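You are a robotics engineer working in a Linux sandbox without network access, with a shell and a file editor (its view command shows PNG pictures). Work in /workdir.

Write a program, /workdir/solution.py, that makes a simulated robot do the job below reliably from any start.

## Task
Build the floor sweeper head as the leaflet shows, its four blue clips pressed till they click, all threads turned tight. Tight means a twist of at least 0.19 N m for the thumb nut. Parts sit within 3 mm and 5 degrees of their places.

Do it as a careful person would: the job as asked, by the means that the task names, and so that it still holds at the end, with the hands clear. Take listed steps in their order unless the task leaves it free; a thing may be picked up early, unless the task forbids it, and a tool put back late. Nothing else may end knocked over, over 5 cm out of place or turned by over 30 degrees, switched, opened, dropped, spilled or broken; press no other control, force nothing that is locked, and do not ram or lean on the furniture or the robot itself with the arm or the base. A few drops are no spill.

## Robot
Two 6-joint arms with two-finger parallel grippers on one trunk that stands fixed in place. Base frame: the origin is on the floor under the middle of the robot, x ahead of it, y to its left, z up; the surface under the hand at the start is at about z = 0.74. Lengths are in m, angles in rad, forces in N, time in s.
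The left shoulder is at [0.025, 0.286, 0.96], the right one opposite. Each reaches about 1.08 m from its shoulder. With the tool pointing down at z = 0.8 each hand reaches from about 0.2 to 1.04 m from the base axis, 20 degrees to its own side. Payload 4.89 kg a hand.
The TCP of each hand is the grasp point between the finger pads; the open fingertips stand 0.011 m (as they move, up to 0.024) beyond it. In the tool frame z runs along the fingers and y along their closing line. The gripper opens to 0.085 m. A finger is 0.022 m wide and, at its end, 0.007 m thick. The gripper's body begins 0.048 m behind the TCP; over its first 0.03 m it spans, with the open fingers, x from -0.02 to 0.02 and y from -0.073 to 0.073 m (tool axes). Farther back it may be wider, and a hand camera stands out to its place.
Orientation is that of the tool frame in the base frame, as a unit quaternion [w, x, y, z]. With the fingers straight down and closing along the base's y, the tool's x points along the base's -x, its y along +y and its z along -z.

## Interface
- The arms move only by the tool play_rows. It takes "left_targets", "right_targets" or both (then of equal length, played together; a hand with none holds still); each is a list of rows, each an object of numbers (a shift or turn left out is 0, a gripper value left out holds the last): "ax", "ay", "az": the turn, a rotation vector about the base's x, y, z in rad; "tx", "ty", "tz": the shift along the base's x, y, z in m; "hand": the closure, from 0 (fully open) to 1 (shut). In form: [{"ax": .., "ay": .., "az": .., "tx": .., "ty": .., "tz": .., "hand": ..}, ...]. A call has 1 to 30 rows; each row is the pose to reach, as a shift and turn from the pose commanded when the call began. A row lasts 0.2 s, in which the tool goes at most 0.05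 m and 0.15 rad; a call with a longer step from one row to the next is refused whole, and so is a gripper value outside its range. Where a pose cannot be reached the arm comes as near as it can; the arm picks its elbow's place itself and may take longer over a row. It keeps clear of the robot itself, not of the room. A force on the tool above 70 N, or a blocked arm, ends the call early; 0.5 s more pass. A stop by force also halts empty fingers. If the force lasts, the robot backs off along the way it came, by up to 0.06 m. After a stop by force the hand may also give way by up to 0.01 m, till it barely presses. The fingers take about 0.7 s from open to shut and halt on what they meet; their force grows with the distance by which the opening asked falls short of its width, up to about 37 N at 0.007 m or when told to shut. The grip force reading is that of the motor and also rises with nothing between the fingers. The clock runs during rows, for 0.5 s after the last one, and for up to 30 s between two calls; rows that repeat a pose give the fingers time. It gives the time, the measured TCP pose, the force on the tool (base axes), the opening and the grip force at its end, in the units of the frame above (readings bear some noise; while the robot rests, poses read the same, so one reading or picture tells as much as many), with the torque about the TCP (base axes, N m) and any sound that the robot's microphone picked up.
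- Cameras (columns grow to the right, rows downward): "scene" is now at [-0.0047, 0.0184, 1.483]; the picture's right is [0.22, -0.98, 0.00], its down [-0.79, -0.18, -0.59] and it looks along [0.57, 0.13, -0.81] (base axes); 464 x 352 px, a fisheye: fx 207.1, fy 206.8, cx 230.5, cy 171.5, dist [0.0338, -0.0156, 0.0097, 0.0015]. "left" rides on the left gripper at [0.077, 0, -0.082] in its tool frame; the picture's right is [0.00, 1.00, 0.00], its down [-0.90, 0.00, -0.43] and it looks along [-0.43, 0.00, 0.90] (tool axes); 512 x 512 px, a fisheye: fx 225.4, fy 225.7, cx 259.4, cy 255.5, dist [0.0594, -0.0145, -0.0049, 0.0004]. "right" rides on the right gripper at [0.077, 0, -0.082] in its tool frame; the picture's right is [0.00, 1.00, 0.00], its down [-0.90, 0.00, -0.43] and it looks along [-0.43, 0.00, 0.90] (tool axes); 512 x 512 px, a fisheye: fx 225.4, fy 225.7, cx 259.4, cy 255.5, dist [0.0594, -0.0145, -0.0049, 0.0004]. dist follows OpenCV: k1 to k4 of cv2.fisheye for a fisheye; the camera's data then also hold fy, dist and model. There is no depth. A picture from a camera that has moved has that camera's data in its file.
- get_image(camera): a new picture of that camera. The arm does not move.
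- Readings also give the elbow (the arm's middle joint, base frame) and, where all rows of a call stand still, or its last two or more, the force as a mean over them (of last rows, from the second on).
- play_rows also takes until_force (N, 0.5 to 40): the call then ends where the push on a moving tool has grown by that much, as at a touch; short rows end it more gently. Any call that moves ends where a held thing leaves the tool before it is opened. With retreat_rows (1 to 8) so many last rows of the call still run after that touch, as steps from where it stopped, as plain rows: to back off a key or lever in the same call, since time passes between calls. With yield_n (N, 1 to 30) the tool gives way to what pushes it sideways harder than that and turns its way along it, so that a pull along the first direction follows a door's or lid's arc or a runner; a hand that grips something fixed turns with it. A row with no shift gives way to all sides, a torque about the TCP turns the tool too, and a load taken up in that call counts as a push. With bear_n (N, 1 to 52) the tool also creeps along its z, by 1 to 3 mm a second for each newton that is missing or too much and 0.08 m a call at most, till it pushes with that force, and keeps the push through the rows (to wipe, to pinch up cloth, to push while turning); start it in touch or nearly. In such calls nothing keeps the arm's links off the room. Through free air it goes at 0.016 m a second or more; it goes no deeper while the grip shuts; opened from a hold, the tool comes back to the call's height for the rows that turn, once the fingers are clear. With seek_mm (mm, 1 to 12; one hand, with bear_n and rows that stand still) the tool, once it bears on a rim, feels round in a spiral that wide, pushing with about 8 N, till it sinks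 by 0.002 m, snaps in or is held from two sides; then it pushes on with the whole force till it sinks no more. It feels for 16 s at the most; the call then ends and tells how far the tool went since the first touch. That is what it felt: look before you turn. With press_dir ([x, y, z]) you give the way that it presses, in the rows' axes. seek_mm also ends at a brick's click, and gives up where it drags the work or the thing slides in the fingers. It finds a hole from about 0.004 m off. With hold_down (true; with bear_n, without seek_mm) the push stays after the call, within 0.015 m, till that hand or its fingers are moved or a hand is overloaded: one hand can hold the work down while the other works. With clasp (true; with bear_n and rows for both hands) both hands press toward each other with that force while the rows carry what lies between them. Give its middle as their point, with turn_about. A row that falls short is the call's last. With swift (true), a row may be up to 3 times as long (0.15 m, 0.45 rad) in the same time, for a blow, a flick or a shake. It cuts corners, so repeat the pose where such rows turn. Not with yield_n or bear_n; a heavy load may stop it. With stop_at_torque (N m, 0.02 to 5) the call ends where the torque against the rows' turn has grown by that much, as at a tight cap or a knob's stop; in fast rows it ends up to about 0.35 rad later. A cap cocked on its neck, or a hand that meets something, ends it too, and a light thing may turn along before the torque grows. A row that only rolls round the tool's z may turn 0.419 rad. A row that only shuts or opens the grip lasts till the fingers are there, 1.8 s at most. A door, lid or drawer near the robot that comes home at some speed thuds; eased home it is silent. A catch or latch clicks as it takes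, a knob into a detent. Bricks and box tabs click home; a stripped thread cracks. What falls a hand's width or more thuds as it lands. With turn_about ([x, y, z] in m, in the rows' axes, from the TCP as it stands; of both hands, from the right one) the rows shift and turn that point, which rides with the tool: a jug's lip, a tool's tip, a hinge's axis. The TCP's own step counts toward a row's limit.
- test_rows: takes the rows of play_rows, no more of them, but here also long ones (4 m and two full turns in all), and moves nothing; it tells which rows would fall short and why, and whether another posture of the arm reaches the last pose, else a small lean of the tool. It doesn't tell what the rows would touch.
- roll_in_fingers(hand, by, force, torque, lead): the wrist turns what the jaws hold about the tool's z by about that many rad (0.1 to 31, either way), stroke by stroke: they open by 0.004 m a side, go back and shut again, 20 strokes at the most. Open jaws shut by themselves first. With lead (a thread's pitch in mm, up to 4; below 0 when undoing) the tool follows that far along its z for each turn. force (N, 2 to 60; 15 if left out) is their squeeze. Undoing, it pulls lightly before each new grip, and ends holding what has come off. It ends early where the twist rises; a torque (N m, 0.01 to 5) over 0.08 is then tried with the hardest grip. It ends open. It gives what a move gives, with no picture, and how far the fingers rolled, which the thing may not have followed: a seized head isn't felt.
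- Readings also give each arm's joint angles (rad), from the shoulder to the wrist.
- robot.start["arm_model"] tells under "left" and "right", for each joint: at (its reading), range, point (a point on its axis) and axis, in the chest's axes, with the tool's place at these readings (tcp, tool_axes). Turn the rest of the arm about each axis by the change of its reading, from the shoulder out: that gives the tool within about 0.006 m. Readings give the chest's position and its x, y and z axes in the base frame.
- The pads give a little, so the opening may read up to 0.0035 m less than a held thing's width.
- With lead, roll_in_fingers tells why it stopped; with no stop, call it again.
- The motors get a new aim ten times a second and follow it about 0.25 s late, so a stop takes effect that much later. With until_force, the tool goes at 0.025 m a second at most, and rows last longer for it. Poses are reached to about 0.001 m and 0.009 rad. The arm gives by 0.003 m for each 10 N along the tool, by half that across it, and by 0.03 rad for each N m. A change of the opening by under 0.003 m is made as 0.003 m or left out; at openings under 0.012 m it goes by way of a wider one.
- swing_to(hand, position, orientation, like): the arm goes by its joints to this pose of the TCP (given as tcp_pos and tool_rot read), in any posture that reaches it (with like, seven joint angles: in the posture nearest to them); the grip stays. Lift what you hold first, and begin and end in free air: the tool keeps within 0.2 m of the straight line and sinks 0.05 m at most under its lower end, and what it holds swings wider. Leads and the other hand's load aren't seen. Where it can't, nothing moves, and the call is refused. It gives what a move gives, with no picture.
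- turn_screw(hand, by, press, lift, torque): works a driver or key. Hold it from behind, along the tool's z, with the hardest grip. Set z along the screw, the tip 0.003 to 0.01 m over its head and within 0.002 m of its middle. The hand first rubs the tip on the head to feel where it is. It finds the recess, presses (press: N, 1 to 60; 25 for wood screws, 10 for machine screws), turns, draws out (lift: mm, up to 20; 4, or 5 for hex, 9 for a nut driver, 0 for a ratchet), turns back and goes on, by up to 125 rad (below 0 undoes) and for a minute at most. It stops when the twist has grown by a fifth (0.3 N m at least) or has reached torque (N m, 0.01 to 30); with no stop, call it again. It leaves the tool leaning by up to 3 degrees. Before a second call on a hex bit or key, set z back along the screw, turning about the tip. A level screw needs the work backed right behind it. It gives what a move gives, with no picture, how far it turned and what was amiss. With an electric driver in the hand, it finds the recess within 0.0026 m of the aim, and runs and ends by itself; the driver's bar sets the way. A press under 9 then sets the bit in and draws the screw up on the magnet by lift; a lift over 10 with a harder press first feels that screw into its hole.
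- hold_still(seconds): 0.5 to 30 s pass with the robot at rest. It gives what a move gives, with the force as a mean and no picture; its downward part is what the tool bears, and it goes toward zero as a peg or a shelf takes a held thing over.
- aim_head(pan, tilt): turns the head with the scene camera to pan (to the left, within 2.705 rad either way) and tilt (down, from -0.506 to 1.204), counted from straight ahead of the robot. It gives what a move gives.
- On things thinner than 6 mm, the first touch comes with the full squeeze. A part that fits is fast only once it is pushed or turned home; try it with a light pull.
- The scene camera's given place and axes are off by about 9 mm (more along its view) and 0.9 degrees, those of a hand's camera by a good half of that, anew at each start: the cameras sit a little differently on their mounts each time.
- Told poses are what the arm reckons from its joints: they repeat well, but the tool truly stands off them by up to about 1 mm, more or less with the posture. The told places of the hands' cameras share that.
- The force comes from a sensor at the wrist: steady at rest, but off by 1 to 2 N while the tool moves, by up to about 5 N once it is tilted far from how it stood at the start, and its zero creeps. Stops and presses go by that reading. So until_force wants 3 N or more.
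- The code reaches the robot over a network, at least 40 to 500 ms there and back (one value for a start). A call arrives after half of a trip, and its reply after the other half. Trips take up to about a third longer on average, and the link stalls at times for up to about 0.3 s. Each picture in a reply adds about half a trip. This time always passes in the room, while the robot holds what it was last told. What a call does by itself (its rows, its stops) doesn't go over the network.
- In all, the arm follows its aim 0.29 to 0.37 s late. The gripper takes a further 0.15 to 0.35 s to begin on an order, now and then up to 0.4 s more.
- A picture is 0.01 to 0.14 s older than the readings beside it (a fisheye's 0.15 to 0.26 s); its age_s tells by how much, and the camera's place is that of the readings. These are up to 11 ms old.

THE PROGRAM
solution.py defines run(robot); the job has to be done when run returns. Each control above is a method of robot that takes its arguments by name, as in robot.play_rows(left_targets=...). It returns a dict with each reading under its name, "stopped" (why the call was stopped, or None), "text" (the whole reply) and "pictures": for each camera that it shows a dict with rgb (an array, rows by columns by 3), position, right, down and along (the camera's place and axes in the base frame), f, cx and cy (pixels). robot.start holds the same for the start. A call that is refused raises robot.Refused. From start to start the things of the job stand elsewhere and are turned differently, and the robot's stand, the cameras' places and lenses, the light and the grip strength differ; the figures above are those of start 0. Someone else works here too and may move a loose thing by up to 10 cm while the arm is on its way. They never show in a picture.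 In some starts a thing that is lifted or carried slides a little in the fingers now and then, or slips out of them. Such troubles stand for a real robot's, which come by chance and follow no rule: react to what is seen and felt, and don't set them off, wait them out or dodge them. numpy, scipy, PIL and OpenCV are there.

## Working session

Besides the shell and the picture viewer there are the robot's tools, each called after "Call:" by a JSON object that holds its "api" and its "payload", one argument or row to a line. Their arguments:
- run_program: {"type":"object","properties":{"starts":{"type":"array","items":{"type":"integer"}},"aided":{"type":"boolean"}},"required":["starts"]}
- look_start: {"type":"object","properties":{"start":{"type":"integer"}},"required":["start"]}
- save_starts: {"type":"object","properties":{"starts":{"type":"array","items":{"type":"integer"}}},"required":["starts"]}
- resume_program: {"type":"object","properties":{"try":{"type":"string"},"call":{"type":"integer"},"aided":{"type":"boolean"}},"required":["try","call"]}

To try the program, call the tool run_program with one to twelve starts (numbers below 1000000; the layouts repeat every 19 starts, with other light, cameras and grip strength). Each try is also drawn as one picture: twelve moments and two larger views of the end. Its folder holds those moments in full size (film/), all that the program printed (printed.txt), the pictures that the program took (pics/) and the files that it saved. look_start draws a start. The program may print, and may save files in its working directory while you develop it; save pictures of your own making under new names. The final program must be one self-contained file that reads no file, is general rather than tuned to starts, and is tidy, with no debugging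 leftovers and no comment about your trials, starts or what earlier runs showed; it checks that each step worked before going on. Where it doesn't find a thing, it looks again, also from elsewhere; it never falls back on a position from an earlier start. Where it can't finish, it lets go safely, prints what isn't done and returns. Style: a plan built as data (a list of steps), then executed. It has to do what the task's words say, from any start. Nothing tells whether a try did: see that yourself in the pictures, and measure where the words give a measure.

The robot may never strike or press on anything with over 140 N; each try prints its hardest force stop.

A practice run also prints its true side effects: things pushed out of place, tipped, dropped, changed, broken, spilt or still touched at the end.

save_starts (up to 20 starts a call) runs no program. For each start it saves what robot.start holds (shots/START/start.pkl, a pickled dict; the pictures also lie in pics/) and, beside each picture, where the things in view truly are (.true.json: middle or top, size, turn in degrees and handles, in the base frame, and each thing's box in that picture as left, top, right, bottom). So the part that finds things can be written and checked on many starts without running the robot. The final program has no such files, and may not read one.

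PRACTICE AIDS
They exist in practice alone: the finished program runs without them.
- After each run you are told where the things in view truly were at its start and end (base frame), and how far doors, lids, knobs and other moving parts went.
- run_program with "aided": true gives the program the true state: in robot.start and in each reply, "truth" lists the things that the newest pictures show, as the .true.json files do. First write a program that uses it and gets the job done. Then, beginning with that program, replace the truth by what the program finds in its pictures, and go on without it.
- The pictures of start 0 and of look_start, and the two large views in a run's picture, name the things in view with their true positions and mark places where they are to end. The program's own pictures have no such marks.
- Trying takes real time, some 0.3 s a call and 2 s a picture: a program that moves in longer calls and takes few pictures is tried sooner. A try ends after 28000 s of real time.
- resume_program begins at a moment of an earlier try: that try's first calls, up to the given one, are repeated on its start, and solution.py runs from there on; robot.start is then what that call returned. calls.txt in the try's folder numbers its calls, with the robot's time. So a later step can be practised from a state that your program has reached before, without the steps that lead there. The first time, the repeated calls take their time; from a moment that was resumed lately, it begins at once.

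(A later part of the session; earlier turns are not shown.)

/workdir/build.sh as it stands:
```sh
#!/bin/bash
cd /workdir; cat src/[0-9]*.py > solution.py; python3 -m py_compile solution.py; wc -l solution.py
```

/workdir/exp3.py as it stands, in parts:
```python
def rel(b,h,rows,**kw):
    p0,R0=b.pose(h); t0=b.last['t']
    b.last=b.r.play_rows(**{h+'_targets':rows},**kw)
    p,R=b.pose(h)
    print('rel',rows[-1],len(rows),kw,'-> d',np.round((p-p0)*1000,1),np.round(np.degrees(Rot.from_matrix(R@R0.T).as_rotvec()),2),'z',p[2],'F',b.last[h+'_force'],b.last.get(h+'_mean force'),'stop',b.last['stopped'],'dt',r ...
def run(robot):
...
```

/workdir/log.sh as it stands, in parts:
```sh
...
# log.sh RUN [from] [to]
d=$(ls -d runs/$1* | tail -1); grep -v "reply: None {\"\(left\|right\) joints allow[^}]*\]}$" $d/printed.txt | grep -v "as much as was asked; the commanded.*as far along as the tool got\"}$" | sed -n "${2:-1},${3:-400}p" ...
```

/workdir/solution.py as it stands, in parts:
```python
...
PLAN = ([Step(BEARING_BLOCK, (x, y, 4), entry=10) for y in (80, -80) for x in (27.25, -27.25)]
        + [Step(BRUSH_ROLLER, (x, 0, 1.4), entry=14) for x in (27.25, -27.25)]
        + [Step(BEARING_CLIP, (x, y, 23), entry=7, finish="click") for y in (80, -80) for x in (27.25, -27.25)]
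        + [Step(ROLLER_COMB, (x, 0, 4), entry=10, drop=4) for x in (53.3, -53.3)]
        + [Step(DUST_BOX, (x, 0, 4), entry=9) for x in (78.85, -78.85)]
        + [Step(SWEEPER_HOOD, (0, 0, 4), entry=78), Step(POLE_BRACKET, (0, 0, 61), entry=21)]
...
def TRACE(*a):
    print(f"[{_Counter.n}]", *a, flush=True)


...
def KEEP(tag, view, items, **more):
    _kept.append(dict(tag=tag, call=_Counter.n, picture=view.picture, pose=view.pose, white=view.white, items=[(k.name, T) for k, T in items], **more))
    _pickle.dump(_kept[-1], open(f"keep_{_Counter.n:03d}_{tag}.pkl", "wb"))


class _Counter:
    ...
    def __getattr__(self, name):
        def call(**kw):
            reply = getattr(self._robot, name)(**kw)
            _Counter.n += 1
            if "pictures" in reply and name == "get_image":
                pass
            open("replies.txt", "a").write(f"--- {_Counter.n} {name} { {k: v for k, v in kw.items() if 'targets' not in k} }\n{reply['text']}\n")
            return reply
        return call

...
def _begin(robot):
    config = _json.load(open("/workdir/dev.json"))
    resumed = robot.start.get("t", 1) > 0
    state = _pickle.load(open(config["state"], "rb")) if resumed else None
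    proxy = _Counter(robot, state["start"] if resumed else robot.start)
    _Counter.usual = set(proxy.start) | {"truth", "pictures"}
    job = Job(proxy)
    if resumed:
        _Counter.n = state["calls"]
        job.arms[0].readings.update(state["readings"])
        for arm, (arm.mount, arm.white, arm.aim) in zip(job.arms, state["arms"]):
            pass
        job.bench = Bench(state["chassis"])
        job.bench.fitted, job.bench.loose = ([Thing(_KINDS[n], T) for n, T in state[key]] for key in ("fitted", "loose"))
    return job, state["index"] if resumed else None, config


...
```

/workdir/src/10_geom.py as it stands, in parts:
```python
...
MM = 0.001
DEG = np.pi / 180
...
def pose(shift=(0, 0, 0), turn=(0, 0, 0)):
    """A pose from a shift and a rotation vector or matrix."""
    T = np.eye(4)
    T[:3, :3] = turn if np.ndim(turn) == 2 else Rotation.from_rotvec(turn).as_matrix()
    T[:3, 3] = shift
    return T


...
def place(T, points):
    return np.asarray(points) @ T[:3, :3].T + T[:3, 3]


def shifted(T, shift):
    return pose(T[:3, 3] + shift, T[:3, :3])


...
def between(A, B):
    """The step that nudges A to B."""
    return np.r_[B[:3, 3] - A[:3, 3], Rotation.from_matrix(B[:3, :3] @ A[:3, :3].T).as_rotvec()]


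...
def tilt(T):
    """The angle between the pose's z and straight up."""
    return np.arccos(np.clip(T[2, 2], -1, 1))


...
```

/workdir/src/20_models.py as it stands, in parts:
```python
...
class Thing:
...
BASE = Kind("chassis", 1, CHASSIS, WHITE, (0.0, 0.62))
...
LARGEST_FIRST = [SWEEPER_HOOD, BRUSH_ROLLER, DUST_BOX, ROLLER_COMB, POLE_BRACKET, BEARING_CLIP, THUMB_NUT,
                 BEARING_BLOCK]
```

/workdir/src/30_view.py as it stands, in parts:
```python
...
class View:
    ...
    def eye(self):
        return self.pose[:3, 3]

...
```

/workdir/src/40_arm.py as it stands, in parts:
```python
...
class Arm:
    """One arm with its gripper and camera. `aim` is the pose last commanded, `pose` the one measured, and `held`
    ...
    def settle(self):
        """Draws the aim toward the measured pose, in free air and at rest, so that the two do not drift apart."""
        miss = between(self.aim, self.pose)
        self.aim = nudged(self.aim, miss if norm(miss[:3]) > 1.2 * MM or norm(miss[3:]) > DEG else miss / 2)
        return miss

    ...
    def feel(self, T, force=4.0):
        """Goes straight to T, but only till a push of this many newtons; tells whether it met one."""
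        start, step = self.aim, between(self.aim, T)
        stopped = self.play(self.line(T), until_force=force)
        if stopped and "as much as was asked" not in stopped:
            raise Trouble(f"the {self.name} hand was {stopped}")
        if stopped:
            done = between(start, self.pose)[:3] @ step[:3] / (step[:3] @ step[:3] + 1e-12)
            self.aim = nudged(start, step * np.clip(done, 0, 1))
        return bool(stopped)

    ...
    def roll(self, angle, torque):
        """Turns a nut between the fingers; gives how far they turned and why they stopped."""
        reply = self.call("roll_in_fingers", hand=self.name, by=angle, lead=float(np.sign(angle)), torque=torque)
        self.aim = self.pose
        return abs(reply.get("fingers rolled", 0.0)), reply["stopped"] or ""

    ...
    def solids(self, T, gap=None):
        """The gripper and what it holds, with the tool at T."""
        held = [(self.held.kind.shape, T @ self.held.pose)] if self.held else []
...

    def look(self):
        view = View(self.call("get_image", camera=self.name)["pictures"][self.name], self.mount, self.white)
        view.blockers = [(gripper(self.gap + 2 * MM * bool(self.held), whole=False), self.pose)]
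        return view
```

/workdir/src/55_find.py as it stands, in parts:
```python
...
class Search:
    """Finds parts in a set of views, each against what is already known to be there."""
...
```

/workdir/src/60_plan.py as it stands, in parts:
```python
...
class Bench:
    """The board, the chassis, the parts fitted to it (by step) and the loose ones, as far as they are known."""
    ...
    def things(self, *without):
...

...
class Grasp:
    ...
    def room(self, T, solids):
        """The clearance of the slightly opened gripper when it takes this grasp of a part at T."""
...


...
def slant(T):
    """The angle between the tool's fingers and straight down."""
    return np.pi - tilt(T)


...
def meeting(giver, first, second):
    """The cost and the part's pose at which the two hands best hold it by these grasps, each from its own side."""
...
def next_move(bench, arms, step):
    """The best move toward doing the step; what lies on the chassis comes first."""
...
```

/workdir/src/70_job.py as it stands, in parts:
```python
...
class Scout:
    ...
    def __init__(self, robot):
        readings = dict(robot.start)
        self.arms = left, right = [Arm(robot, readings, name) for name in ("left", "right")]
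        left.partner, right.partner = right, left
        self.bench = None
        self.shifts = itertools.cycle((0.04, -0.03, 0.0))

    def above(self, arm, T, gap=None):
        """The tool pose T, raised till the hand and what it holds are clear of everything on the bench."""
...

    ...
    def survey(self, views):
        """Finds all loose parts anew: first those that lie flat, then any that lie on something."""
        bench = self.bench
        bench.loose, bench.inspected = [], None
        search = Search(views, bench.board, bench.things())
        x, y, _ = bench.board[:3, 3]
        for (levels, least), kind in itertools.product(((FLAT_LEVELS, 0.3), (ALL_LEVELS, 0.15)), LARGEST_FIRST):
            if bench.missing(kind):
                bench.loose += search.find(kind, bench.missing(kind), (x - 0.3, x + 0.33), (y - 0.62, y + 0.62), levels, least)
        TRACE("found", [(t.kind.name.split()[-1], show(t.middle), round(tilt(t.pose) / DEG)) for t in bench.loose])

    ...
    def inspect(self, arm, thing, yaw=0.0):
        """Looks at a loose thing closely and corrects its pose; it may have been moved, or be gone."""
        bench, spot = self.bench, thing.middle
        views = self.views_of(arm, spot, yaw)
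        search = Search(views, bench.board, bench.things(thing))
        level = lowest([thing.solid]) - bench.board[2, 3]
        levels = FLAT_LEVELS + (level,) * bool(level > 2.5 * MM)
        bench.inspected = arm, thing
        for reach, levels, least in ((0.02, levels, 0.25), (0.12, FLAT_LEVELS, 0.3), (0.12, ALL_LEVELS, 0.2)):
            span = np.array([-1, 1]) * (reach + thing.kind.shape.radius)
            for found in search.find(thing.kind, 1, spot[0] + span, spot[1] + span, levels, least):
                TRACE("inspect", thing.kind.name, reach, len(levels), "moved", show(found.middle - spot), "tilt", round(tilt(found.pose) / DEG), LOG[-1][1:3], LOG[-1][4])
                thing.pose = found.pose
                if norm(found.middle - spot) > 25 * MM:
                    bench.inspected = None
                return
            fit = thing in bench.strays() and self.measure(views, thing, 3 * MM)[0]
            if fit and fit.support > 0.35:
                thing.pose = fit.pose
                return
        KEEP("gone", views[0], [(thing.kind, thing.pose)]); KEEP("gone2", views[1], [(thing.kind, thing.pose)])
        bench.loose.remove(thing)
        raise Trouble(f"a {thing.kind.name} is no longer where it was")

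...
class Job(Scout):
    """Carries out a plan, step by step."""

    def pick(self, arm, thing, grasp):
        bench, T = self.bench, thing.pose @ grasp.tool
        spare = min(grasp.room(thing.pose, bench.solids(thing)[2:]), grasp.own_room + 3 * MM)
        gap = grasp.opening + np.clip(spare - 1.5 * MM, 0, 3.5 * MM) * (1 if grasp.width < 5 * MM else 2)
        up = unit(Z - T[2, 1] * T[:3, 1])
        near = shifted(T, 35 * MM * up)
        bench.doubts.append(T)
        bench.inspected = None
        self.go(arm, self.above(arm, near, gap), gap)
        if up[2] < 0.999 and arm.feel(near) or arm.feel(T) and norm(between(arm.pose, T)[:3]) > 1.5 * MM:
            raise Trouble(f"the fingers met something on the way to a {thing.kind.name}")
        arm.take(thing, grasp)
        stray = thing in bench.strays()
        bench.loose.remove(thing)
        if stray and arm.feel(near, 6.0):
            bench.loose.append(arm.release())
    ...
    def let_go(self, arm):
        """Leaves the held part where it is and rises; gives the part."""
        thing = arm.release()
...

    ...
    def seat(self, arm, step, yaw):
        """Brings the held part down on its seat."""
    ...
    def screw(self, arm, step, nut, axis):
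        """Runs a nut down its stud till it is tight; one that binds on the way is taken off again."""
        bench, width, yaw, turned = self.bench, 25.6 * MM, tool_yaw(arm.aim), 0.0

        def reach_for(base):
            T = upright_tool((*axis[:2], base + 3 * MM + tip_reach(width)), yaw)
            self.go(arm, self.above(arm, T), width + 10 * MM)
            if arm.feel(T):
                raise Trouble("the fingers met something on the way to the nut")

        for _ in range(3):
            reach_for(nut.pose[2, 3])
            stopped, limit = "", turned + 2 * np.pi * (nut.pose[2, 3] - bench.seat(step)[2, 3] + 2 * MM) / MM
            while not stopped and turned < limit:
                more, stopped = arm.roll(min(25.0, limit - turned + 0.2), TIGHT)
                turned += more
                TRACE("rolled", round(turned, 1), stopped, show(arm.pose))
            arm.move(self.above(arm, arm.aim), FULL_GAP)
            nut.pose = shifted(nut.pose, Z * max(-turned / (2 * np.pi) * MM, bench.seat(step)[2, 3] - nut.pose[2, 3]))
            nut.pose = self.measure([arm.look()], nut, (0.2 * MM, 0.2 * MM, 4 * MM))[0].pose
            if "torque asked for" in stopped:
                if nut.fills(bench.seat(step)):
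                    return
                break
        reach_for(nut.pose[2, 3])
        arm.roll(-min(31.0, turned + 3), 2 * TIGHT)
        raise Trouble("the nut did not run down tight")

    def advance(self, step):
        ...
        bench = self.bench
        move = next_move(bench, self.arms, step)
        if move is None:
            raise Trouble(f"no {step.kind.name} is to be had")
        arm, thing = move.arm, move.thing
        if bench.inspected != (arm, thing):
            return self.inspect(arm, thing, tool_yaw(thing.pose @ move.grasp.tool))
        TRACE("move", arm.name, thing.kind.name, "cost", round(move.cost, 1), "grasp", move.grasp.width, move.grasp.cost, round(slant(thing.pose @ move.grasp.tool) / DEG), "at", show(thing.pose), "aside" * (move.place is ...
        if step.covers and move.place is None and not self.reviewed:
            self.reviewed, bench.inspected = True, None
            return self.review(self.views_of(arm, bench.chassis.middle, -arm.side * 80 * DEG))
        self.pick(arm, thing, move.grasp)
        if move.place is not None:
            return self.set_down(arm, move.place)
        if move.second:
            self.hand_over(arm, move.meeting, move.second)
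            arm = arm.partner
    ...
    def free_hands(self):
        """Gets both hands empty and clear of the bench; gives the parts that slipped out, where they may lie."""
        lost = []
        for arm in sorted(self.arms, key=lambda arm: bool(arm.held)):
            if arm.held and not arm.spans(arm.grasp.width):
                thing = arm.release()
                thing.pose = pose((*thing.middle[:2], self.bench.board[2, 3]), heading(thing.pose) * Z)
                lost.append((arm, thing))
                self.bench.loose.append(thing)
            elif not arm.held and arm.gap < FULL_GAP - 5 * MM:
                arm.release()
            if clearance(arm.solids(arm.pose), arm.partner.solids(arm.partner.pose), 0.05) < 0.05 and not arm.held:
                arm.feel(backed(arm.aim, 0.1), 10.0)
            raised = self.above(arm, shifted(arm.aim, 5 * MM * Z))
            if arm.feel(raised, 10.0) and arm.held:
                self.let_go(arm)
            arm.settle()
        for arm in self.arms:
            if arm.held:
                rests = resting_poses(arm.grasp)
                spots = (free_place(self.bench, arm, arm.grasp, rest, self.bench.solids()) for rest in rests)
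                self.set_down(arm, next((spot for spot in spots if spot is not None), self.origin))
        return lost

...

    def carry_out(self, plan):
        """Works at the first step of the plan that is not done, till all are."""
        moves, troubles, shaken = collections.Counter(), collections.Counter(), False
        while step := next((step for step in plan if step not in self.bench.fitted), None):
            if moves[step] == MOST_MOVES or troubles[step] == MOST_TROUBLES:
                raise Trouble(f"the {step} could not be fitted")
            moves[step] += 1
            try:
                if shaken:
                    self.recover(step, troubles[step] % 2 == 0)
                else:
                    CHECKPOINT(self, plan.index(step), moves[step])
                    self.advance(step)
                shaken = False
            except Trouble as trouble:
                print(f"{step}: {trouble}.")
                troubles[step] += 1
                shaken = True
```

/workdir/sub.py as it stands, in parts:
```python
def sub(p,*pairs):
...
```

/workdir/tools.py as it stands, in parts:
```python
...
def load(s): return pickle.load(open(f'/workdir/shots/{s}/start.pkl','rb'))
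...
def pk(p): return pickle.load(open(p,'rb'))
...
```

```bash
cd /workdir && cat sub.py bak.sh && ./bak.sh rewrite_untested && cat > src/95_dev.py <<'EOF'


import pickle as _pickle, json as _json, os as _os, time as _time
np.set_printoptions(suppress=True, linewidth=200, legacy="1.25")
_KINDS = {k.name: k for k in LARGEST_FIRST + [BASE]}
_config = _json.load(open("/workdir/dev.json")) if _os.path.exists("/workdir/dev.json") else {}


def show(v):
    v = np.asarray(v)
    if v.shape == (4, 4):
        v = between(np.eye(4), v)
    return " ".join(f"{x:.1f}" for x in v * np.array([1000, 1000, 1000, 57.3, 57.3, 57.3])[:len(v)])


def TRACE(*a):
    open("trace.txt", "a").write(" ".join([f"[{_Counter.n}]"] + [str(x) for x in a]) + "\n")


_print = print


def print(*a):
    TRACE("!!!", *a)
    _print(f"[{_Counter.n}]", *a)


def TRACE_CALL(arm, reply):
    extra = {k: v for k, v in reply.items() if k not in _Counter.usual and v and not k.endswith("mean force") and "joints allow" not in k and not k.startswith("stopped")}
    if reply["stopped"] and "as much as was asked" not in reply["stopped"] or extra:
        TRACE("   reply:", reply["stopped"], extra)


def KEEP(tag, view, items, **more):
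    k = dict(tag=tag, call=_Counter.n, picture=view.picture, pose=view.pose, white=view.white, items=[(k.name, T) for k, T in items], **more)
    _pickle.dump(k, open(f"keep_{_Counter.n:03d}_{tag}.pkl", "wb"))


def KEEP_VIEWS(tag, views, bench):
    k = dict(views=[(v.picture, v.pose, v.white, v.blockers[0][1]) for v in views], bench=_bench_data(bench))
    _pickle.dump(k, open(f"views_{_Counter.n:03d}_{tag}.pkl", "wb"))


class _Counter:
    n = 0
    usual = set()

    def __init__(self, robot, start):
        self._robot, self.start, self.Refused = robot, start, robot.Refused

    def __getattr__(self, name):
        def call(**kw):
            reply = getattr(self._robot, name)(**kw)
            _Counter.n += 1
            open("replies.txt", "a").write(f"--- {_Counter.n} {name} { {k: v for k, v in kw.items() if 'targets' not in k} }\n{reply['text']}\n")
            return reply
        return call


class _Stop(BaseException):
    pass


def _bench_data(bench):
    return dict(board=bench.board, chassis=bench.chassis.pose, doubts=list(bench.doubts),
                fitted={PLAN.index(s): t.pose for s, t in bench.fitted.items()}, loose=[(t.kind.name, t.pose) for t in bench.loose])


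def _bench_from(data):
    bench = Bench(data["board"])
    bench.chassis.pose, bench.doubts = data["chassis"], list(data["doubts"])
    bench.fitted = {PLAN[i]: Thing(PLAN[i].kind, T) for i, T in data["fitted"].items()}
    bench.loose = [Thing(_KINDS[n], T) for n, T in data["loose"]]
    return bench


def CHECKPOINT(job, index, moves):
    bench, arms = job.bench, job.arms
    state = dict(index=index, calls=_Counter.n, start={k: v for k, v in arms[0].robot.start.items() if k not in ("pictures", "truth")},
                 readings={k: v for k, v in arms[0].readings.items() if k not in ("pictures", "truth")},
                 arms=[(a.mount, a.white, a.aim) for a in arms], bench=_bench_data(bench), reviewed=job.reviewed,
                 inspected=bench.inspected and bench.inspected[1] in bench.loose and (arms.index(bench.inspected[0]), bench.loose.index(bench.inspected[1])))
    _pickle.dump(state, open(f"state_{_Counter.n:03d}.pkl", "wb"))
    TRACE(f"== step {index} {PLAN[index].kind.name} move {moves}, t {arms[0].readings['t']}, cpu {_time.process_time():.0f}")
    if index >= _config.get("stop", 99):
        raise _Stop()


_final_run = run


def run(robot):
    resumed = robot.start.get("t", 1) > 0
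    state = _pickle.load(open(_config["state"], "rb")) if resumed else None
    proxy = _Counter(robot, state["start"] if resumed else robot.start)
    _Counter.usual = set(proxy.start) | {"truth", "pictures"}
    if resumed:
        def get_bearings(job):
            _Counter.n = state["calls"]
            job.arms[0].readings.update(state["readings"])
            for arm, (arm.mount, arm.white, arm.aim) in zip(job.arms, state["arms"]):
                pass
            job.bench, job.reviewed = _bench_from(state["bench"]), state["reviewed"]
            if state["inspected"]:
                job.bench.inspected = job.arms[state["inspected"][0]], job.bench.loose[state["inspected"][1]]
            if _config.get("script"):
                exec(open(_config["script"]).read(), {**globals(), "job": job, "robot": proxy})
        Job.get_bearings = get_bearings
    if _config.get("patch"):
        exec(open(_config["patch"]).read(), globals())
    try:
        _final_run(proxy)
    except _Stop:
        pass
    TRACE("end, cpu", round(_time.process_time()))
EOF
python3 - <<'EOF'
from sub import sub
sub('src/70_job.py',
('''    """Carries out a plan, step by step."""

    def pick(self, arm, thing, grasp):
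        bench, T = self.bench, thing.pose @ grasp.tool
''','''    """Carries out a plan, step by step."""

    def __init__(self, robot):
        super().__init__(robot)
        self.origin = None  # where the part in hand was taken from
        self.reviewed = False  # whether the fitted parts have been looked over since the last one went on

    def pick(self, arm, thing, grasp):
        bench, T, self.origin = self.bench, thing.pose @ grasp.tool, thing.pose
'''),
('''        arm.roll(-min(31.0, turned + 3), 2 * TIGHT)
        raise''','''        arm.roll(-min(31.0, turned + 3), 2 * TIGHT)
        nut.pose = bench.seat(step, height=step.proud * MM)
        raise'''),
('''    def carry_out(self, plan):''','''    def withdraw(self):
        """Leaves the bench with empty hands."""
        for action in [self.free_hands] * bool(self.bench) + [functools.partial(self.park, arm) for arm in self.arms]:
            try:
                action()
            except Trouble as trouble:
                print(f"While withdrawing, {trouble}.")

    def carry_out(self, plan):'''),
('''            raised = self.above(arm, shifted(arm.aim, 5 * MM * Z))
            if arm.feel(raised, 10.0) and arm.held:
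                self.let_go(arm)
            arm.settle()
''','''            raised = self.above(arm, arm.aim)
            if raised[2, 3] > arm.aim[2, 3] + MM and arm.feel(raised, 10.0) and arm.held:
                self.let_go(arm)
            arm.settle()
'''),
('''        bench.loose, bench.inspected = [], None
''','''        KEEP_VIEWS("survey", views, bench)
        bench.loose, bench.inspected = [], None
'''),
('''        search = Search(views, bench.board, bench.things(thing))
''','''        KEEP_VIEWS("inspect", views, bench)
        search = Search(views, bench.board, bench.things(thing))
'''),
)
EOF
cat prep.py v4.py | head -80; echo '{}' > dev.json; ./build.sh
```

```text
def sub(p,*pairs):
    s=open(p).read()
    for a,b in pairs:
        assert s.count(a)==1,(p,a,s.count(a))
        s=s.replace(a,b)
    open(p,'w').write(s)
#!/bin/bash
mkdir -p bak; tar czf bak/src_$(date +%H%M)_$1.tgz src dev.json
from meas import *
import sys,time,os
def views_of(d,tags,mounts=None,arm=None):
    out=[]
    for e in d['data']:
        if e['tag'] in tags and arm in (None,e['arm']):
            v=View(e['pic'],mounts[e['arm']] if mounts else np.eye(4)); v.blockers=[(gripper(e['gap'],whole=False),e['tool'])]; v.arm=e['arm']; out.append(v)
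    return out
if __name__=='__main__':
  for p in sorted(glob.glob('runs/00[5-9]_start*/survey.pkl')):
    s=int(p.split('start')[1].split('/')[0])
    if os.path.exists(f'tmp/sv{s}.pkl'): continue
    d=pk(p); Cs=[]
    for arm in ('left','right'):
        t=time.time()
        M,C,sup=calibration(views_of(d,['cal'],arm=arm)); d['mounts'][arm]=M; Cs.append(C)
        print(s,arm,show(M),show(C),round(sup,2),round(time.time()-t,1))
    d['C']=nudged(Cs[0],between(*Cs)/2)
    pickle.dump(d,open(f'tmp/sv{s}.pkl','wb'))
from col import *
def prepared(s,tags=('survey',)):
    d=pk(f'tmp/sv{s}.pkl'); C=d['C']; V=[]
    for arm in ('left','right'):
        w=table_white(views_of(d,['cal'],d['mounts'],arm),C)
        for v in views_of(d,tags,d['mounts'],arm): v.rgb=(v.rgb/w).astype(np.float32); V.append(v)
    return d,C,V
if __name__=='__main__':
    d,C,V=prepared(int(sys.argv[1]))
    ims=[]
    for k in (4,5,7,10):
        v=V[k]; ims.append(np.clip(v.rgb,0,255).astype(np.uint8)[:400])
        t=time.time()
        ims.append(np.stack([paint(v,K,C)*127+128 for K in (BEARING_BLOCK,BRUSH_ROLLER,POLE_BRACKET)],-1).astype(np.uint8)[:400])
        ims.append(np.stack([np.maximum(paint(v,DUST_BOX,C),paint(v,SWEEPER_HOOD,C)-0.6)*127+128,paint(v,ROLLER_COMB,C)*127+128,paint(v,BEARING_CLIP,C)*127+128],-1).astype(np.uint8)[:400])
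        print(time.time()-t)
    save('tmp/a.png',grid(ims,3))
1812 solution.py
```

```bash
cd /workdir && cat col.py | head -30; cat >> meas.py <<'EOF'
def TRACE(*a): pass
def TRACE_CALL(*a): pass
def KEEP(*a,**k): pass
def KEEP_VIEWS(*a,**k): pass
EOF
(python3 t_find.py 0 1 3 4 8 > tmp/f1.txt 2>&1 & python3 t_find.py 9 11 13 14 17 > tmp/f2.txt 2>&1; wait); cat tmp/f1.txt tmp/f2.txt | cut -c1-250
```

```text
from prep import *
def truths(d):
    out={}
    for e in d['data']:
        tr=e['truth']; tr=tr['things'] if isinstance(tr,dict) else tr
        for t in tr or []: out[(t['name'],tuple(t['centre']))]=t
    return list(out.values())
if __name__=='__main__':
  for p in sorted(glob.glob('tmp/sv*.pkl')):
    d=pk(p); C=d['C']; T=truths(d)
    if p.endswith('sv0.pkl'): print(T[0], len(T))
    for arm in ('left','right'):
        V=views_of(d,['survey','cal'],d['mounts'],arm)
        def col(P):
            out=[]
            for v in V:
                ok=v.clear(P)&(norm(P-v.eye)<0.4)
                if ok.sum()>0.3*len(P): out.append(np.median(v.sample(v.rgb,v.project(P[ok])[None])[0],0))
            return np.array(out).reshape(-1,3)
        tab=col(place(C,level_grid((-0.2,-0.14),(-0.2,0.2),-0.01,0.01).reshape(-1,3)))
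        wood=col(place(C,level_grid((-0.11,0.2),(-0.4,0.4),0,0.01).reshape(-1,3)))
        w=np.median(tab,0)
        s=f"{p[4:8]} {arm[0]} tab {w.round()} sd {tab[:,1].std():.0f} wood {(np.median(wood,0)/w).round(2)}"
        for name,dz,off in (('bearing block',.013,.0075),('bearing clip',.008,0),('roller comb',.015,0),('dust box',-.011,0),('sweeper hood',.028,0),('thumb nut',.0075,.008)):
            cs=[]
            for t in T:
                if t['name']==name:
                    a=np.radians(t.get('turn_deg',t.get('turn',0)))+np.pi/2
                    cs+=list(col(np.array([t['centre']])+[off*np.cos(a),off*np.sin(a),dz]))
            s+=f" {name.split()[1]} {(np.median(cs,0)/w).round(2) if cs else None}"
/workdir/t_find.py:9: RuntimeWarning: invalid value encountered in arccos
  tilt=np.degrees(np.arccos(th.pose[2,2])); log=[l for l in LOG if l[3] is th.pose][0]
0 40.2 [3.6, 3.6, 4.4, 3.1, 7.9, 3.9, 1.7, 9.0] rejected [('oller', 0.92, 0.56), ('block', 0.56, 0.21), ('block', 0.51, 0.34)]
  !! brush roller [ 1.1  0.5 -2.3] yaw -0.2 tilt 0 11 0.94 0.59 [(227, 0.59, 2), (226, 0.59, 2)]
1 32.1 [3.7, 2.4, 3.3, 1.9, 4.5, 3.7, 1.3, 8.6] rejected [('oller', 1.0, 0.6), ('block', 0.59, 0.5), ('block', 0.54, 0.25), ('block', 0.54, 0.21), ('block', 0.59, 0.18), ('block', 0.69, 0.42)]
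    nut not in truth 1.12 0.76
3 30.1 [3.4, 2.6, 3.1, 2.5, 5.2, 3.4, 1.4, 6.6] rejected [('oller', 1.01, 0.58), (' comb', 1.09, 0.51), ('block', 0.91, 0.6), ('block', 0.49, 0.19), ('block', 0.64, 0.21)]
4 30.4 [2.9, 2.3, 3.6, 2.4, 3.7, 3.9, 1.8, 7.8] rejected [('oller', 1.03, 0.59), ('block', 0.75, 0.58), ('block', 0.47, 0.15)]
  !! brush roller [ 0.6  1.1 -2.2] yaw -0.0 tilt 2 11 1.07 0.61 [(220, 0.61, 2), (218, 0.61, 2)]
8 37.4 [4.1, 4.0, 6.2, 2.4, 5.6, 5.3, 2.1, 5.1] rejected [('oller', 0.94, 0.58), (' comb', 0.96, 0.56), ('b nut', 0.45, 0.22), ('block', 0.51, 0.43)]
/workdir/t_find.py:9: RuntimeWarning: invalid value encountered in arccos
  tilt=np.degrees(np.arccos(th.pose[2,2])); log=[l for l in LOG if l[3] is th.pose][0]
9 36.7 [3.6, 2.7, 4.6, 3.3, 4.6, 5.6, 2.9, 7.0] rejected [('oller', 1.04, 0.57), ('b nut', 0.48, 0.2), ('block', 0.52, 0.42)]
11 31.9 [5.0, 3.7, 2.8, 2.1, 3.9, 3.4, 1.5, 7.3] rejected [('oller', 1.02, 0.41), ('b nut', 0.46, 0.17), ('block', 0.47, 0.16), ('block', 0.55, 0.24), ('block', 0.64, 0.27), ('block', 0.69, 0.28), ('block', 0.61, 0.23)]
  MISSING bearing block [(0.6, [(42, 0.26, 2), (27, 0.25, -2), (26, 0.25, 0), (24, 0.24, 0)]), (0.54, [(182, 0.57, 2), (114, 0.49, -2), (90, 0.39, 0), (69, 0.36, 0)]), (0.51, [(-7, 0.09, -2), (-7, 0.08, 0), (-12, 0.06, 2), (-12, 0.05, 0)]), (0.93, [(
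13 31.9 [3.1, 3.3, 5.5, 2.0, 5.5, 3.9, 1.4, 5.7] rejected [('oller', 1.02, 0.54), ('t box', 0.76, 0.51), ('acket', 0.46, 0.25), ('block', 0.6, 0.26), ('block', 0.51, 0.08), ('block', 0.49, 0.53), ('block', 0.57, 0.17)]
    nut not in truth 1.05 0.75
14 31.8 [3.4, 2.5, 3.1, 2.2, 4.7, 3.4, 1.6, 9.2] rejected [('oller', 0.99, 0.62), ('block', 0.57, 0.27), ('block', 0.6, 0.25), ('block', 0.52, 0.27)]
  !! brush roller [ 1.   2.2 -0.8] yaw 0.0 tilt 1 11 1.03 0.68 [(275, 0.68, 2), (275, 0.68, 2)]
    nut not in truth 0.88 0.72
17 44.4 [4.6, 3.7, 5.7, 4.1, 6.2, 5.6, 2.1, 10.1] rejected [('oller', 1.0, 0.52), (' comb', 1.07, 0.5), ('block', 0.54, 0.2), ('block', 1.06, 0.6), ('block', 0.49, 0.24)]
  !! brush roller [ 0.1  0.1 -2.7] yaw 0.3 tilt 0 11 1.05 0.53 [(186, 0.53, 2), (185, 0.53, 2)]
```

```bash
cd /workdir && cat > t_plan.py <<'EOF'
from t_find import *
class FakeRobot: pass
def fake_arms(s):
    r=FakeRobot(); r.start=tools.load(s); rd=dict(r.start)
    l,rr=arms=[Arm(r,rd,n) for n in ('left','right')]; l.partner,rr.partner=rr,l
    return arms
kinds={k.name:k for k in LARGEST_FIRST}
def bench_of(s):
    d=pk(f'tmp/sv{s}.pkl'); b=Bench(d['C']); b.loose=[Thing(kinds[n],T) for n,T in pk(f'tmp/things{s}.pkl')]; return b
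def simulate(b,arms,first=0):
    out=[]
    for step in PLAN[first:]:
        for k in range(8):
            t=time.time(); m=next_move(b,arms,step); t=time.time()-t
            if not m: out.append(f"{step.kind.name} NONE {t:.0f}s"); break
            th=m.thing
            s=f"{th.kind.name.split()[-1]} {m.arm.name[0]} {m.cost:.1f} w{m.grasp.width*1000:.0f} g{m.grasp.cost:.1f} r{m.grasp.room(th.pose,b.solids(th))*1000:.1f}"
            if slant(th.pose@m.grasp.tool)>0.1: s+=f" sl{slant(th.pose@m.grasp.tool)/DEG:.0f}"
            if t>1.5: s+=f" {t:.0f}s"
            if m.place is not None:
                out.append(s+f" ASIDE tilt {tilt(th.pose)/DEG:.0f}->{tilt(m.place)/DEG:.0f} sl{slant(m.place@m.grasp.tool)/DEG:.0f} {(m.place[:2,3]-b.board[:2,3]).round(2)}"); th.pose=m.place; continue
            if m.second: s+=f" HANDOVER tilt {tilt(th.pose)/DEG:.0f} w{m.second.width*1000:.0f} g{m.second.cost:.1f} slants {slant(m.meeting@m.grasp.tool)/DEG:.0f} {slant(m.meeting@m.second.tool)/DEG:.0f}"
            out.append(s); b.loose.remove(th); b.fitted[step]=Thing(step.kind,b.seat(step,m.yaw)); break
    return out
if __name__=='__main__':
  for s in map(int,sys.argv[1:]):
    b=bench_of(s); arms=fake_arms(s); t0=time.time()
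    out=simulate(b,arms)
    print(s,round(time.time()-t0,1),' | '.join(out),flush=True)
EOF
(python3 t_plan.py 0 1 3 4 8 > tmp/f1.txt 2>&1 & python3 t_plan.py 9 11 13 14 17 > tmp/f2.txt 2>&1; wait); cat tmp/f1.txt tmp/f2.txt
```

```text
0 7.0 block l 0.8 w14 g0.1 r5.0 | block l 0.6 w14 g0.1 r5.0 | block l 0.8 w14 g0.1 r5.0 | block l 0.9 w22 g0.0 r5.0 | roller r 0.4 w35 g0.0 r5.0 | roller r 0.8 w35 g0.0 r5.0 | clip r 1.6 w29 g0.0 r5.0 | clip r 1.3 w29 g0.0 r5.0 | clip r 1.4 w29 g0.0 r5.0 | clip r 6.0 w29 g4.0 r2.0 | comb r 3.0 w8 g2.0 r5.0 | comb r 3.1 w8 g2.0 r5.0 | box l 1.9 w3 g0.1 r5.0 | box r 2.0 w3 g0.1 r5.0 | hood l 0.1 w32 g0.0 r5.0 | bracket l 2.0 w26 g0.0 r2.2 | nut r -0.1 w26 g0.1 r3.7 | nut r -0.1 w26 g0.1 r4.4
1 6.5 block l 0.6 w14 g0.1 r5.0 | block l 0.8 w14 g0.1 r5.0 | block l 0.9 w22 g0.0 r5.0 | block l 0.9 w22 g0.0 r5.0 | roller r 0.3 w35 g0.0 r5.0 | roller r 0.7 w35 g0.0 r5.0 | clip r 1.0 w29 g0.0 r5.0 | clip r 1.2 w29 g0.0 r5.0 | clip r 1.5 w29 g0.0 r5.0 | clip r 2.1 w29 g0.0 r2.4 | comb r 2.4 w8 g2.0 r5.0 | comb r 11.4 w30 g0.6 r2.0 2s HANDOVER tilt 93 w8 g0.0 slants 46 46 | box r 1.5 w3 g0.1 r5.0 | box l 1.8 w3 g0.0 r5.0 | hood l 0.2 w32 g0.0 r5.0 | bracket l 1.5 w26 g0.0 r3.1 | nut r -0.2 w26 g0.0 r4.2 | nut r 0.1 w26 g0.0 r4.3
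3 6.9 block l 0.7 w22 g0.0 r5.0 | block l 0.7 w22 g0.0 r5.0 | block l 0.8 w22 g0.0 r5.0 | block l 0.8 w14 g0.1 r5.0 | roller r 0.5 w35 g0.0 r5.0 | roller r 0.8 w35 g0.0 r5.0 | clip r 0.8 w29 g0.0 r5.0 | clip r 1.0 w29 g0.0 r5.0 | clip r 1.2 w29 g0.0 r5.0 | clip r 1.3 w29 g0.0 r5.0 | comb r 3.0 w8 g2.0 r5.0 | comb r 3.0 w8 g2.0 r5.0 | box r 1.0 w3 g0.0 r5.0 sl10 | box l 1.6 w3 g0.1 r5.0 | hood l 0.2 w32 g0.0 r5.0 | bracket l 2.2 w26 g0.0 r2.4 | nut r -0.3 w26 g0.0 r4.6 | nut r 0.6 w26 g0.6 r4.2
4 28.5 block l 0.6 w22 g0.0 r5.0 | block l 0.6 w14 g0.1 r5.0 | block l 0.8 w14 g0.1 r5.0 | block l 1.0 w22 g0.0 r5.0 | roller r 0.3 w35 g0.0 r5.0 | roller r 0.7 w35 g0.0 r5.0 | clip r 1.2 w29 g0.0 r5.0 | clip r 0.9 w29 g0.0 r5.0 | clip r 1.5 w29 g0.0 r4.2 | clip r 20.6 w16 g6.1 r1.9 sl40 10s ASIDE tilt 180->90 sl50 [-0.01 -0.24] | clip r 13.3 w16 g4.1 r5.0 sl40 ASIDE tilt 90->0 sl50 [-0.02 -0.24] | clip r 1.5 w29 g0.0 r5.0 | comb r 2.9 w8 g2.0 r5.0 | comb l 12.0 w8 g0.3 r3.7 13s HANDOVER tilt 177 w8 g0.2 slants 90 90 | box r 1.8 w3 g0.3 r5.0 | box l 1.7 w3 g0.0 r5.0 | hood l -0.0 w32 g0.0 r5.0 | bracket l 1.8 w26 g0.0 r2.6 | nut r -0.1 w26 g0.0 r4.2 | nut r -0.0 w26 g0.0 r4.1
8 15.7 block l 0.7 w14 g0.1 r5.0 | block l 0.7 w14 g0.1 r5.0 | block l 0.7 w22 g0.0 r5.0 | block l 0.7 w22 g0.0 r5.0 | roller r 0.4 w35 g0.0 r5.0 | comb r 10.5 w8 g0.3 r1.1 sl10 10s ASIDE tilt 0->0 sl10 [-0.08  0.21] | roller r 0.7 w35 g0.0 r5.0 | clip r 1.2 w29 g0.0 r5.0 | clip r 1.2 w29 g0.0 r5.0 | clip r 1.3 w29 g0.0 r3.7 | clip r 1.5 w29 g0.0 r5.0 | comb r 2.6 w8 g2.2 r5.0 | comb l 3.0 w8 g2.0 r5.0 | box r 1.4 w3 g0.0 r5.0 | box l 1.6 w3 g0.0 r5.0 | hood l 0.2 w32 g0.0 r5.0 | bracket l 1.5 w26 g0.0 r3.1 | nut r -0.3 w26 g0.0 r4.1 | nut r 0.1 w26 g0.0 r3.9
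9 7.4 block l 0.4 w14 g0.1 r5.0 | block l 0.7 w14 g0.1 r5.0 | block l 0.9 w14 g0.1 r5.0 | block l 1.0 w22 g0.0 r4.9 | roller r 0.4 w35 g0.0 r5.0 | roller r 0.7 w35 g0.0 r5.0 | clip r 0.8 w29 g0.0 r5.0 | clip r 5.6 w29 g4.0 r2.2 | clip r 7.6 w16 g6.1 r3.5 | clip r 15.7 w29 g6.0 r3.7 sl40 ASIDE tilt 90->0 sl50 [-0.02 -0.24] | clip r 1.2 w29 g0.0 r5.0 | comb r 3.2 w8 g2.3 r5.0 | comb r 2.9 w8 g2.0 r5.0 | box l 1.2 w3 g0.1 r5.0 2s | box r 1.6 w3 g0.0 r5.0 | hood l 0.0 w32 g0.0 r5.0 | bracket l 1.7 w26 g0.0 r2.6 | nut r -0.2 w26 g0.0 r4.5 | nut r -0.1 w26 g0.0 r4.5
11 6.3 block l 0.5 w14 g0.1 r5.0 | block l 0.5 w14 g0.1 r5.0 | block l 0.6 w22 g0.0 r5.0 | block l 0.9 w22 g0.0 r5.0 | roller r 0.4 w35 g0.0 r5.0 | roller r 1.0 w35 g0.2 r5.0 | clip r 0.9 w29 g0.0 r5.0 | clip r 1.3 w29 g0.0 r5.0 | clip r 1.4 w29 g0.0 r5.0 | clip r 4.4 w29 g2.0 r1.6 | comb r 2.9 w8 g2.0 r5.0 | comb r 11.5 w30 g0.5 r2.5 sl11 HANDOVER tilt 101 w8 g0.0 slants 46 46 | box l 1.3 w3 g0.0 r5.0 | box r 1.4 w3 g0.0 r5.0 | hood l 0.1 w32 g0.0 r5.0 | bracket l 1.5 w26 g0.0 r2.8 | nut r -0.1 w26 g0.0 r4.2 | nut r 0.4 w26 g0.0 r4.0
13 10.8 block l 0.6 w14 g0.1 r5.0 | block l 0.9 w22 g0.0 r5.0 | block l 1.0 w22 g0.0 r5.0 | bearing block NONE 0s | roller r 0.4 w35 g0.0 r5.0 | roller r 0.7 w35 g0.0 r5.0 | clip r 1.1 w29 g0.0 r5.0 | clip r 5.5 w29 g4.0 r2.4 | clip r 7.3 w16 g6.1 r5.0 | clip r 7.8 w16 g6.1 r3.2 | comb r 3.0 w8 g2.0 r5.0 | comb r 12.3 w30 g0.6 r1.4 5s HANDOVER tilt 91 w8 g0.0 slants 47 47 | box r 1.5 w3 g0.0 r5.0 2s | box l 1.7 w3 g0.1 r5.0 | hood l -0.2 w32 g0.0 r5.0 | bracket l 1.5 w26 g0.0 r2.9 | nut r 0.7 w26 g0.5 r3.6 | nut r 3.3 w26 g0.3 r1.1
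14 5.7 block l 0.3 w14 g0.1 r5.0 | block l 0.7 w22 g0.0 r5.0 | block l 0.8 w14 g0.1 r5.0 | block l 0.7 w22 g0.0 r5.0 | roller r 0.4 w35 g0.0 r5.0 | roller r 0.7 w35 g0.0 r5.0 | clip r 1.3 w29 g0.0 r5.0 | clip r 1.1 w29 g0.0 r5.0 | clip r 1.2 w29 g0.0 r4.2 | clip r 1.3 w29 g0.0 r5.0 | comb r 2.9 w8 g2.0 r5.0 | comb r 10.2 w30 g0.5 r5.0 HANDOVER tilt 91 w8 g0.0 slants 46 46 | box l 1.6 w3 g0.1 r5.0 | box r 1.5 w3 g0.0 r5.0 | hood l -0.1 w32 g0.0 r5.0 | bracket l 2.7 w26 g2.0 r3.4 | nut r 0.3 w26 g0.1 r4.0 | nut r 7.4 w26 g6.0 r2.0
17 5.5 block l 0.6 w14 g0.1 r5.0 | block l 0.7 w14 g0.1 r5.0 | block l 0.7 w22 g0.0 r5.0 | block l 0.8 w14 g0.1 r5.0 | roller r 0.4 w35 g0.0 r5.0 | roller r 0.7 w35 g0.0 r5.0 | clip r 1.0 w29 g0.0 r5.0 | clip r 1.1 w29 g0.0 r5.0 | clip r 1.2 w29 g0.0 r5.0 | clip r 1.2 w29 g0.0 r5.0 | comb r 2.9 w8 g2.0 r5.0 | comb r 2.9 w8 g2.0 r5.0 | box r 1.6 w3 g0.0 r5.0 | box l 1.7 w3 g0.1 r5.0 | hood l 0.2 w32 g0.0 r5.0 | bracket l 1.7 w26 g0.0 r2.6 | nut r -0.4 w26 g0.0 r4.3 | nut r -0.0 w26 g0.0 r3.8
```

Call:
{"api": "run_program", "payload": {
  "starts": [17,1]
}}

```text
start 17: the program ran to its end; ended at 1155 s after 427 calls; force stops 0; side effects: none; picture: runs/011_start17/film.png
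truly, at the start (base frame, m): bearing block middle [0.571, 0.274, 0.763], turned -89.0 degrees; bearing block middle [0.467, 0.267, 0.763], turned -104.0 degrees; bearing block middle [0.506, 0.348, 0.763], turned -80.0 degrees; bearing block middle [0.473, 0.4, 0.763], turned -19.0 degrees; brush roller middle [0.506, -0.141, 0.77], turned -90.0 degrees; roller comb middle [0.641, -0.141, 0.765], turned -90.0 degrees; dust box middle [0.746, 0.134, 0.764], turned -90.0 degrees; brush roller middle [0.576, -0.141, 0.77], turned -90.0 degrees; roller comb middle [0.686, -0.141, 0.765], turned -90.0 degrees; dust box middle [0.731, 0.013, 0.764], turned 109.0 degrees; sweeper hood middle [0.729, 0.481, 0.777], turned 103.0 degrees; pole bracket middle [0.686, 0.269, 0.774], turned 0.0 degrees; bearing clip middle [0.471, -0.303, 0.758], turned 52.0 degrees; bearing clip middle [0.674, -0.331, 0.758], turned 132.0 degrees; bearing clip middle [0.626, -0.244, 0.758], turned 46.0 degrees; bearing clip middle [0.769, -0.259, 0.758], turned 139.0 degrees
truly, at the end (base frame, m): sweeper hood middle [0.581, 0.094, 0.783], turned -90.0 degrees; pole bracket middle [0.58, 0.094, 0.835], turned -90.0 degrees; thumb nut middle [0.58, 0.148, 0.827], turned -105.0 degrees; thumb nut middle [0.58, 0.038, 0.827], turned -37.0 degrees; motor boot middle [0.445, -0.64, 0.76], turned -90.0 degrees; tank seal middle [0.525, -0.62, 0.746], turned -90.0 degrees; motor middle [0.455, -0.725, 0.782], turned -90.0 degrees; clean tank middle [0.64, -0.615, 0.799], turned -90.0 degrees; tank seal middle [0.525, -0.7, 0.746], turned -90.0 degrees; strainer middle [0.59, -0.7, 0.753], turned -90.0 degrees; impeller middle [0.455, -0.805, 0.748], turned -90.0 degrees
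[370] thumb nut at x 0, y 55 mm on the chassis: play_rows was refused: row 1 steps farther than a row can; nothing moved.
[426] The sweeper head is built.

start 1: the program ran to its end; ended at 1024 s after 527 calls; force stops 0; side effects: none; picture: runs/011_start1/film.png
truly, at the start (base frame, m): bearing block middle [0.477, 0.276, 0.763], turned -177.0 degrees; bearing block middle [0.467, 0.551, 0.763], turned -111.0 degrees; bearing block middle [0.568, 0.329, 0.763], turned -13.0 degrees; bearing block middle [0.478, 0.334, 0.763], turned 123.0 degrees; brush roller middle [0.506, -0.091, 0.77], turned -90.0 degrees; roller comb middle [0.67, -0.321, 0.76], turned 131.0 degrees; dust box middle [0.746, 0.184, 0.764], turned -90.0 degrees; brush roller middle [0.576, -0.091, 0.77], turned -90.0 degrees; roller comb middle [0.459, -0.236, 0.753], turned 36.0 degrees; dust box middle [0.746, 0.029, 0.764], turned -90.0 degrees; sweeper hood middle [0.682, 0.553, 0.779], turned 126.0 degrees; pole bracket middle [0.686, 0.319, 0.774], turned 0.0 degrees; bearing clip middle [0.636, -0.072, 0.758], turned 124.0 degrees; bearing clip middle [0.792, -0.13, 0.758], turned -137.0 degrees; bearing clip middle [0.747, -0.274, 0.758], turned 94.0 degrees; bearing clip middle [0.569, -0.212, 0.758], turned 160.0 degrees
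truly, at the end (base frame, m): bearing block middle [0.607, 0.065, 0.767], turned 90.0 degrees; bearing block middle [0.553, 0.065, 0.767], turned 91.0 degrees; brush roller middle [0.606, 0.145, 0.769], turned -90.0 degrees; roller comb middle [0.634, 0.145, 0.769], turned -90.0 degrees; dust box middle [0.659, 0.145, 0.768], turned 90.0 degrees; brush roller middle [0.553, 0.145, 0.769], turned -90.0 degrees; roller comb middle [0.527, 0.145, 0.769], turned -90.0 degrees; dust box middle [0.502, 0.145, 0.768], turned -90.0 degrees; sweeper hood middle [0.682, 0.553, 0.779], turned 126.0 degrees; pole bracket middle [0.686, 0.319, 0.774], turned 0.0 degrees; bearing clip middle [0.607, 0.065, 0.782], turned -90.0 degrees; bearing clip middle [0.553, 0.065, 0.782], turned -90.0 degrees; bearing clip middle [0.553, 0.225, 0.782], turned -90.0 degrees; bearing clip middle [0.606, 0.225, 0.782], turned -90.0 degrees; thumb nut middle [0.742, -0.109, 0.757], turned -141.0 degrees; thumb nut middle [0.739, -0.236, 0.757], turned 8.0 degrees
[102] bearing block at x -27.25, y -80 mm on the chassis: no bearing block is to be had.
[135] The bearing block at x -27.25, y 80 mm on the chassis has left its seat.
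[391] The roller comb at x -53.3, y 0 mm on the chassis has left its seat.
[391] roller comb at x -53.3, y 0 mm on the chassis: no roller comb is to be had.
[424] roller comb at x -53.3, y 0 mm on the chassis: no roller comb is to be had.
[458] roller comb at x -53.3, y 0 mm on the chassis: no roller comb is to be had.
[458] roller comb at x -53.3, y 0 mm on the chassis: no roller comb is to be had.
[492] roller comb at x -53.3, y 0 mm on the chassis: no roller comb is to be had.
[492] roller comb at x -53.3, y 0 mm on the chassis: no roller comb is to be had.
[526] roller comb at x -53.3, y 0 mm on the chassis: no roller comb is to be had.
[526] roller comb at x -53.3, y 0 mm on the chassis: no roller comb is to be had.
[526] Giving up: the roller comb at x -53.3, y 0 mm on the chassis could not be fitted.
[527] Not done: roller comb at x -53.3, y 0 mm on the chassis.
[527] Not done: hood at x 0, y 0 mm on the chassis.
[527] Not done: pole bracket at x 0, y 0 mm on the chassis.
[527] Not done: thumb nut at x 0, y 55 mm on the chassis.
[527] Not done: thumb nut at x 0, y -55 mm on the chassis.
```

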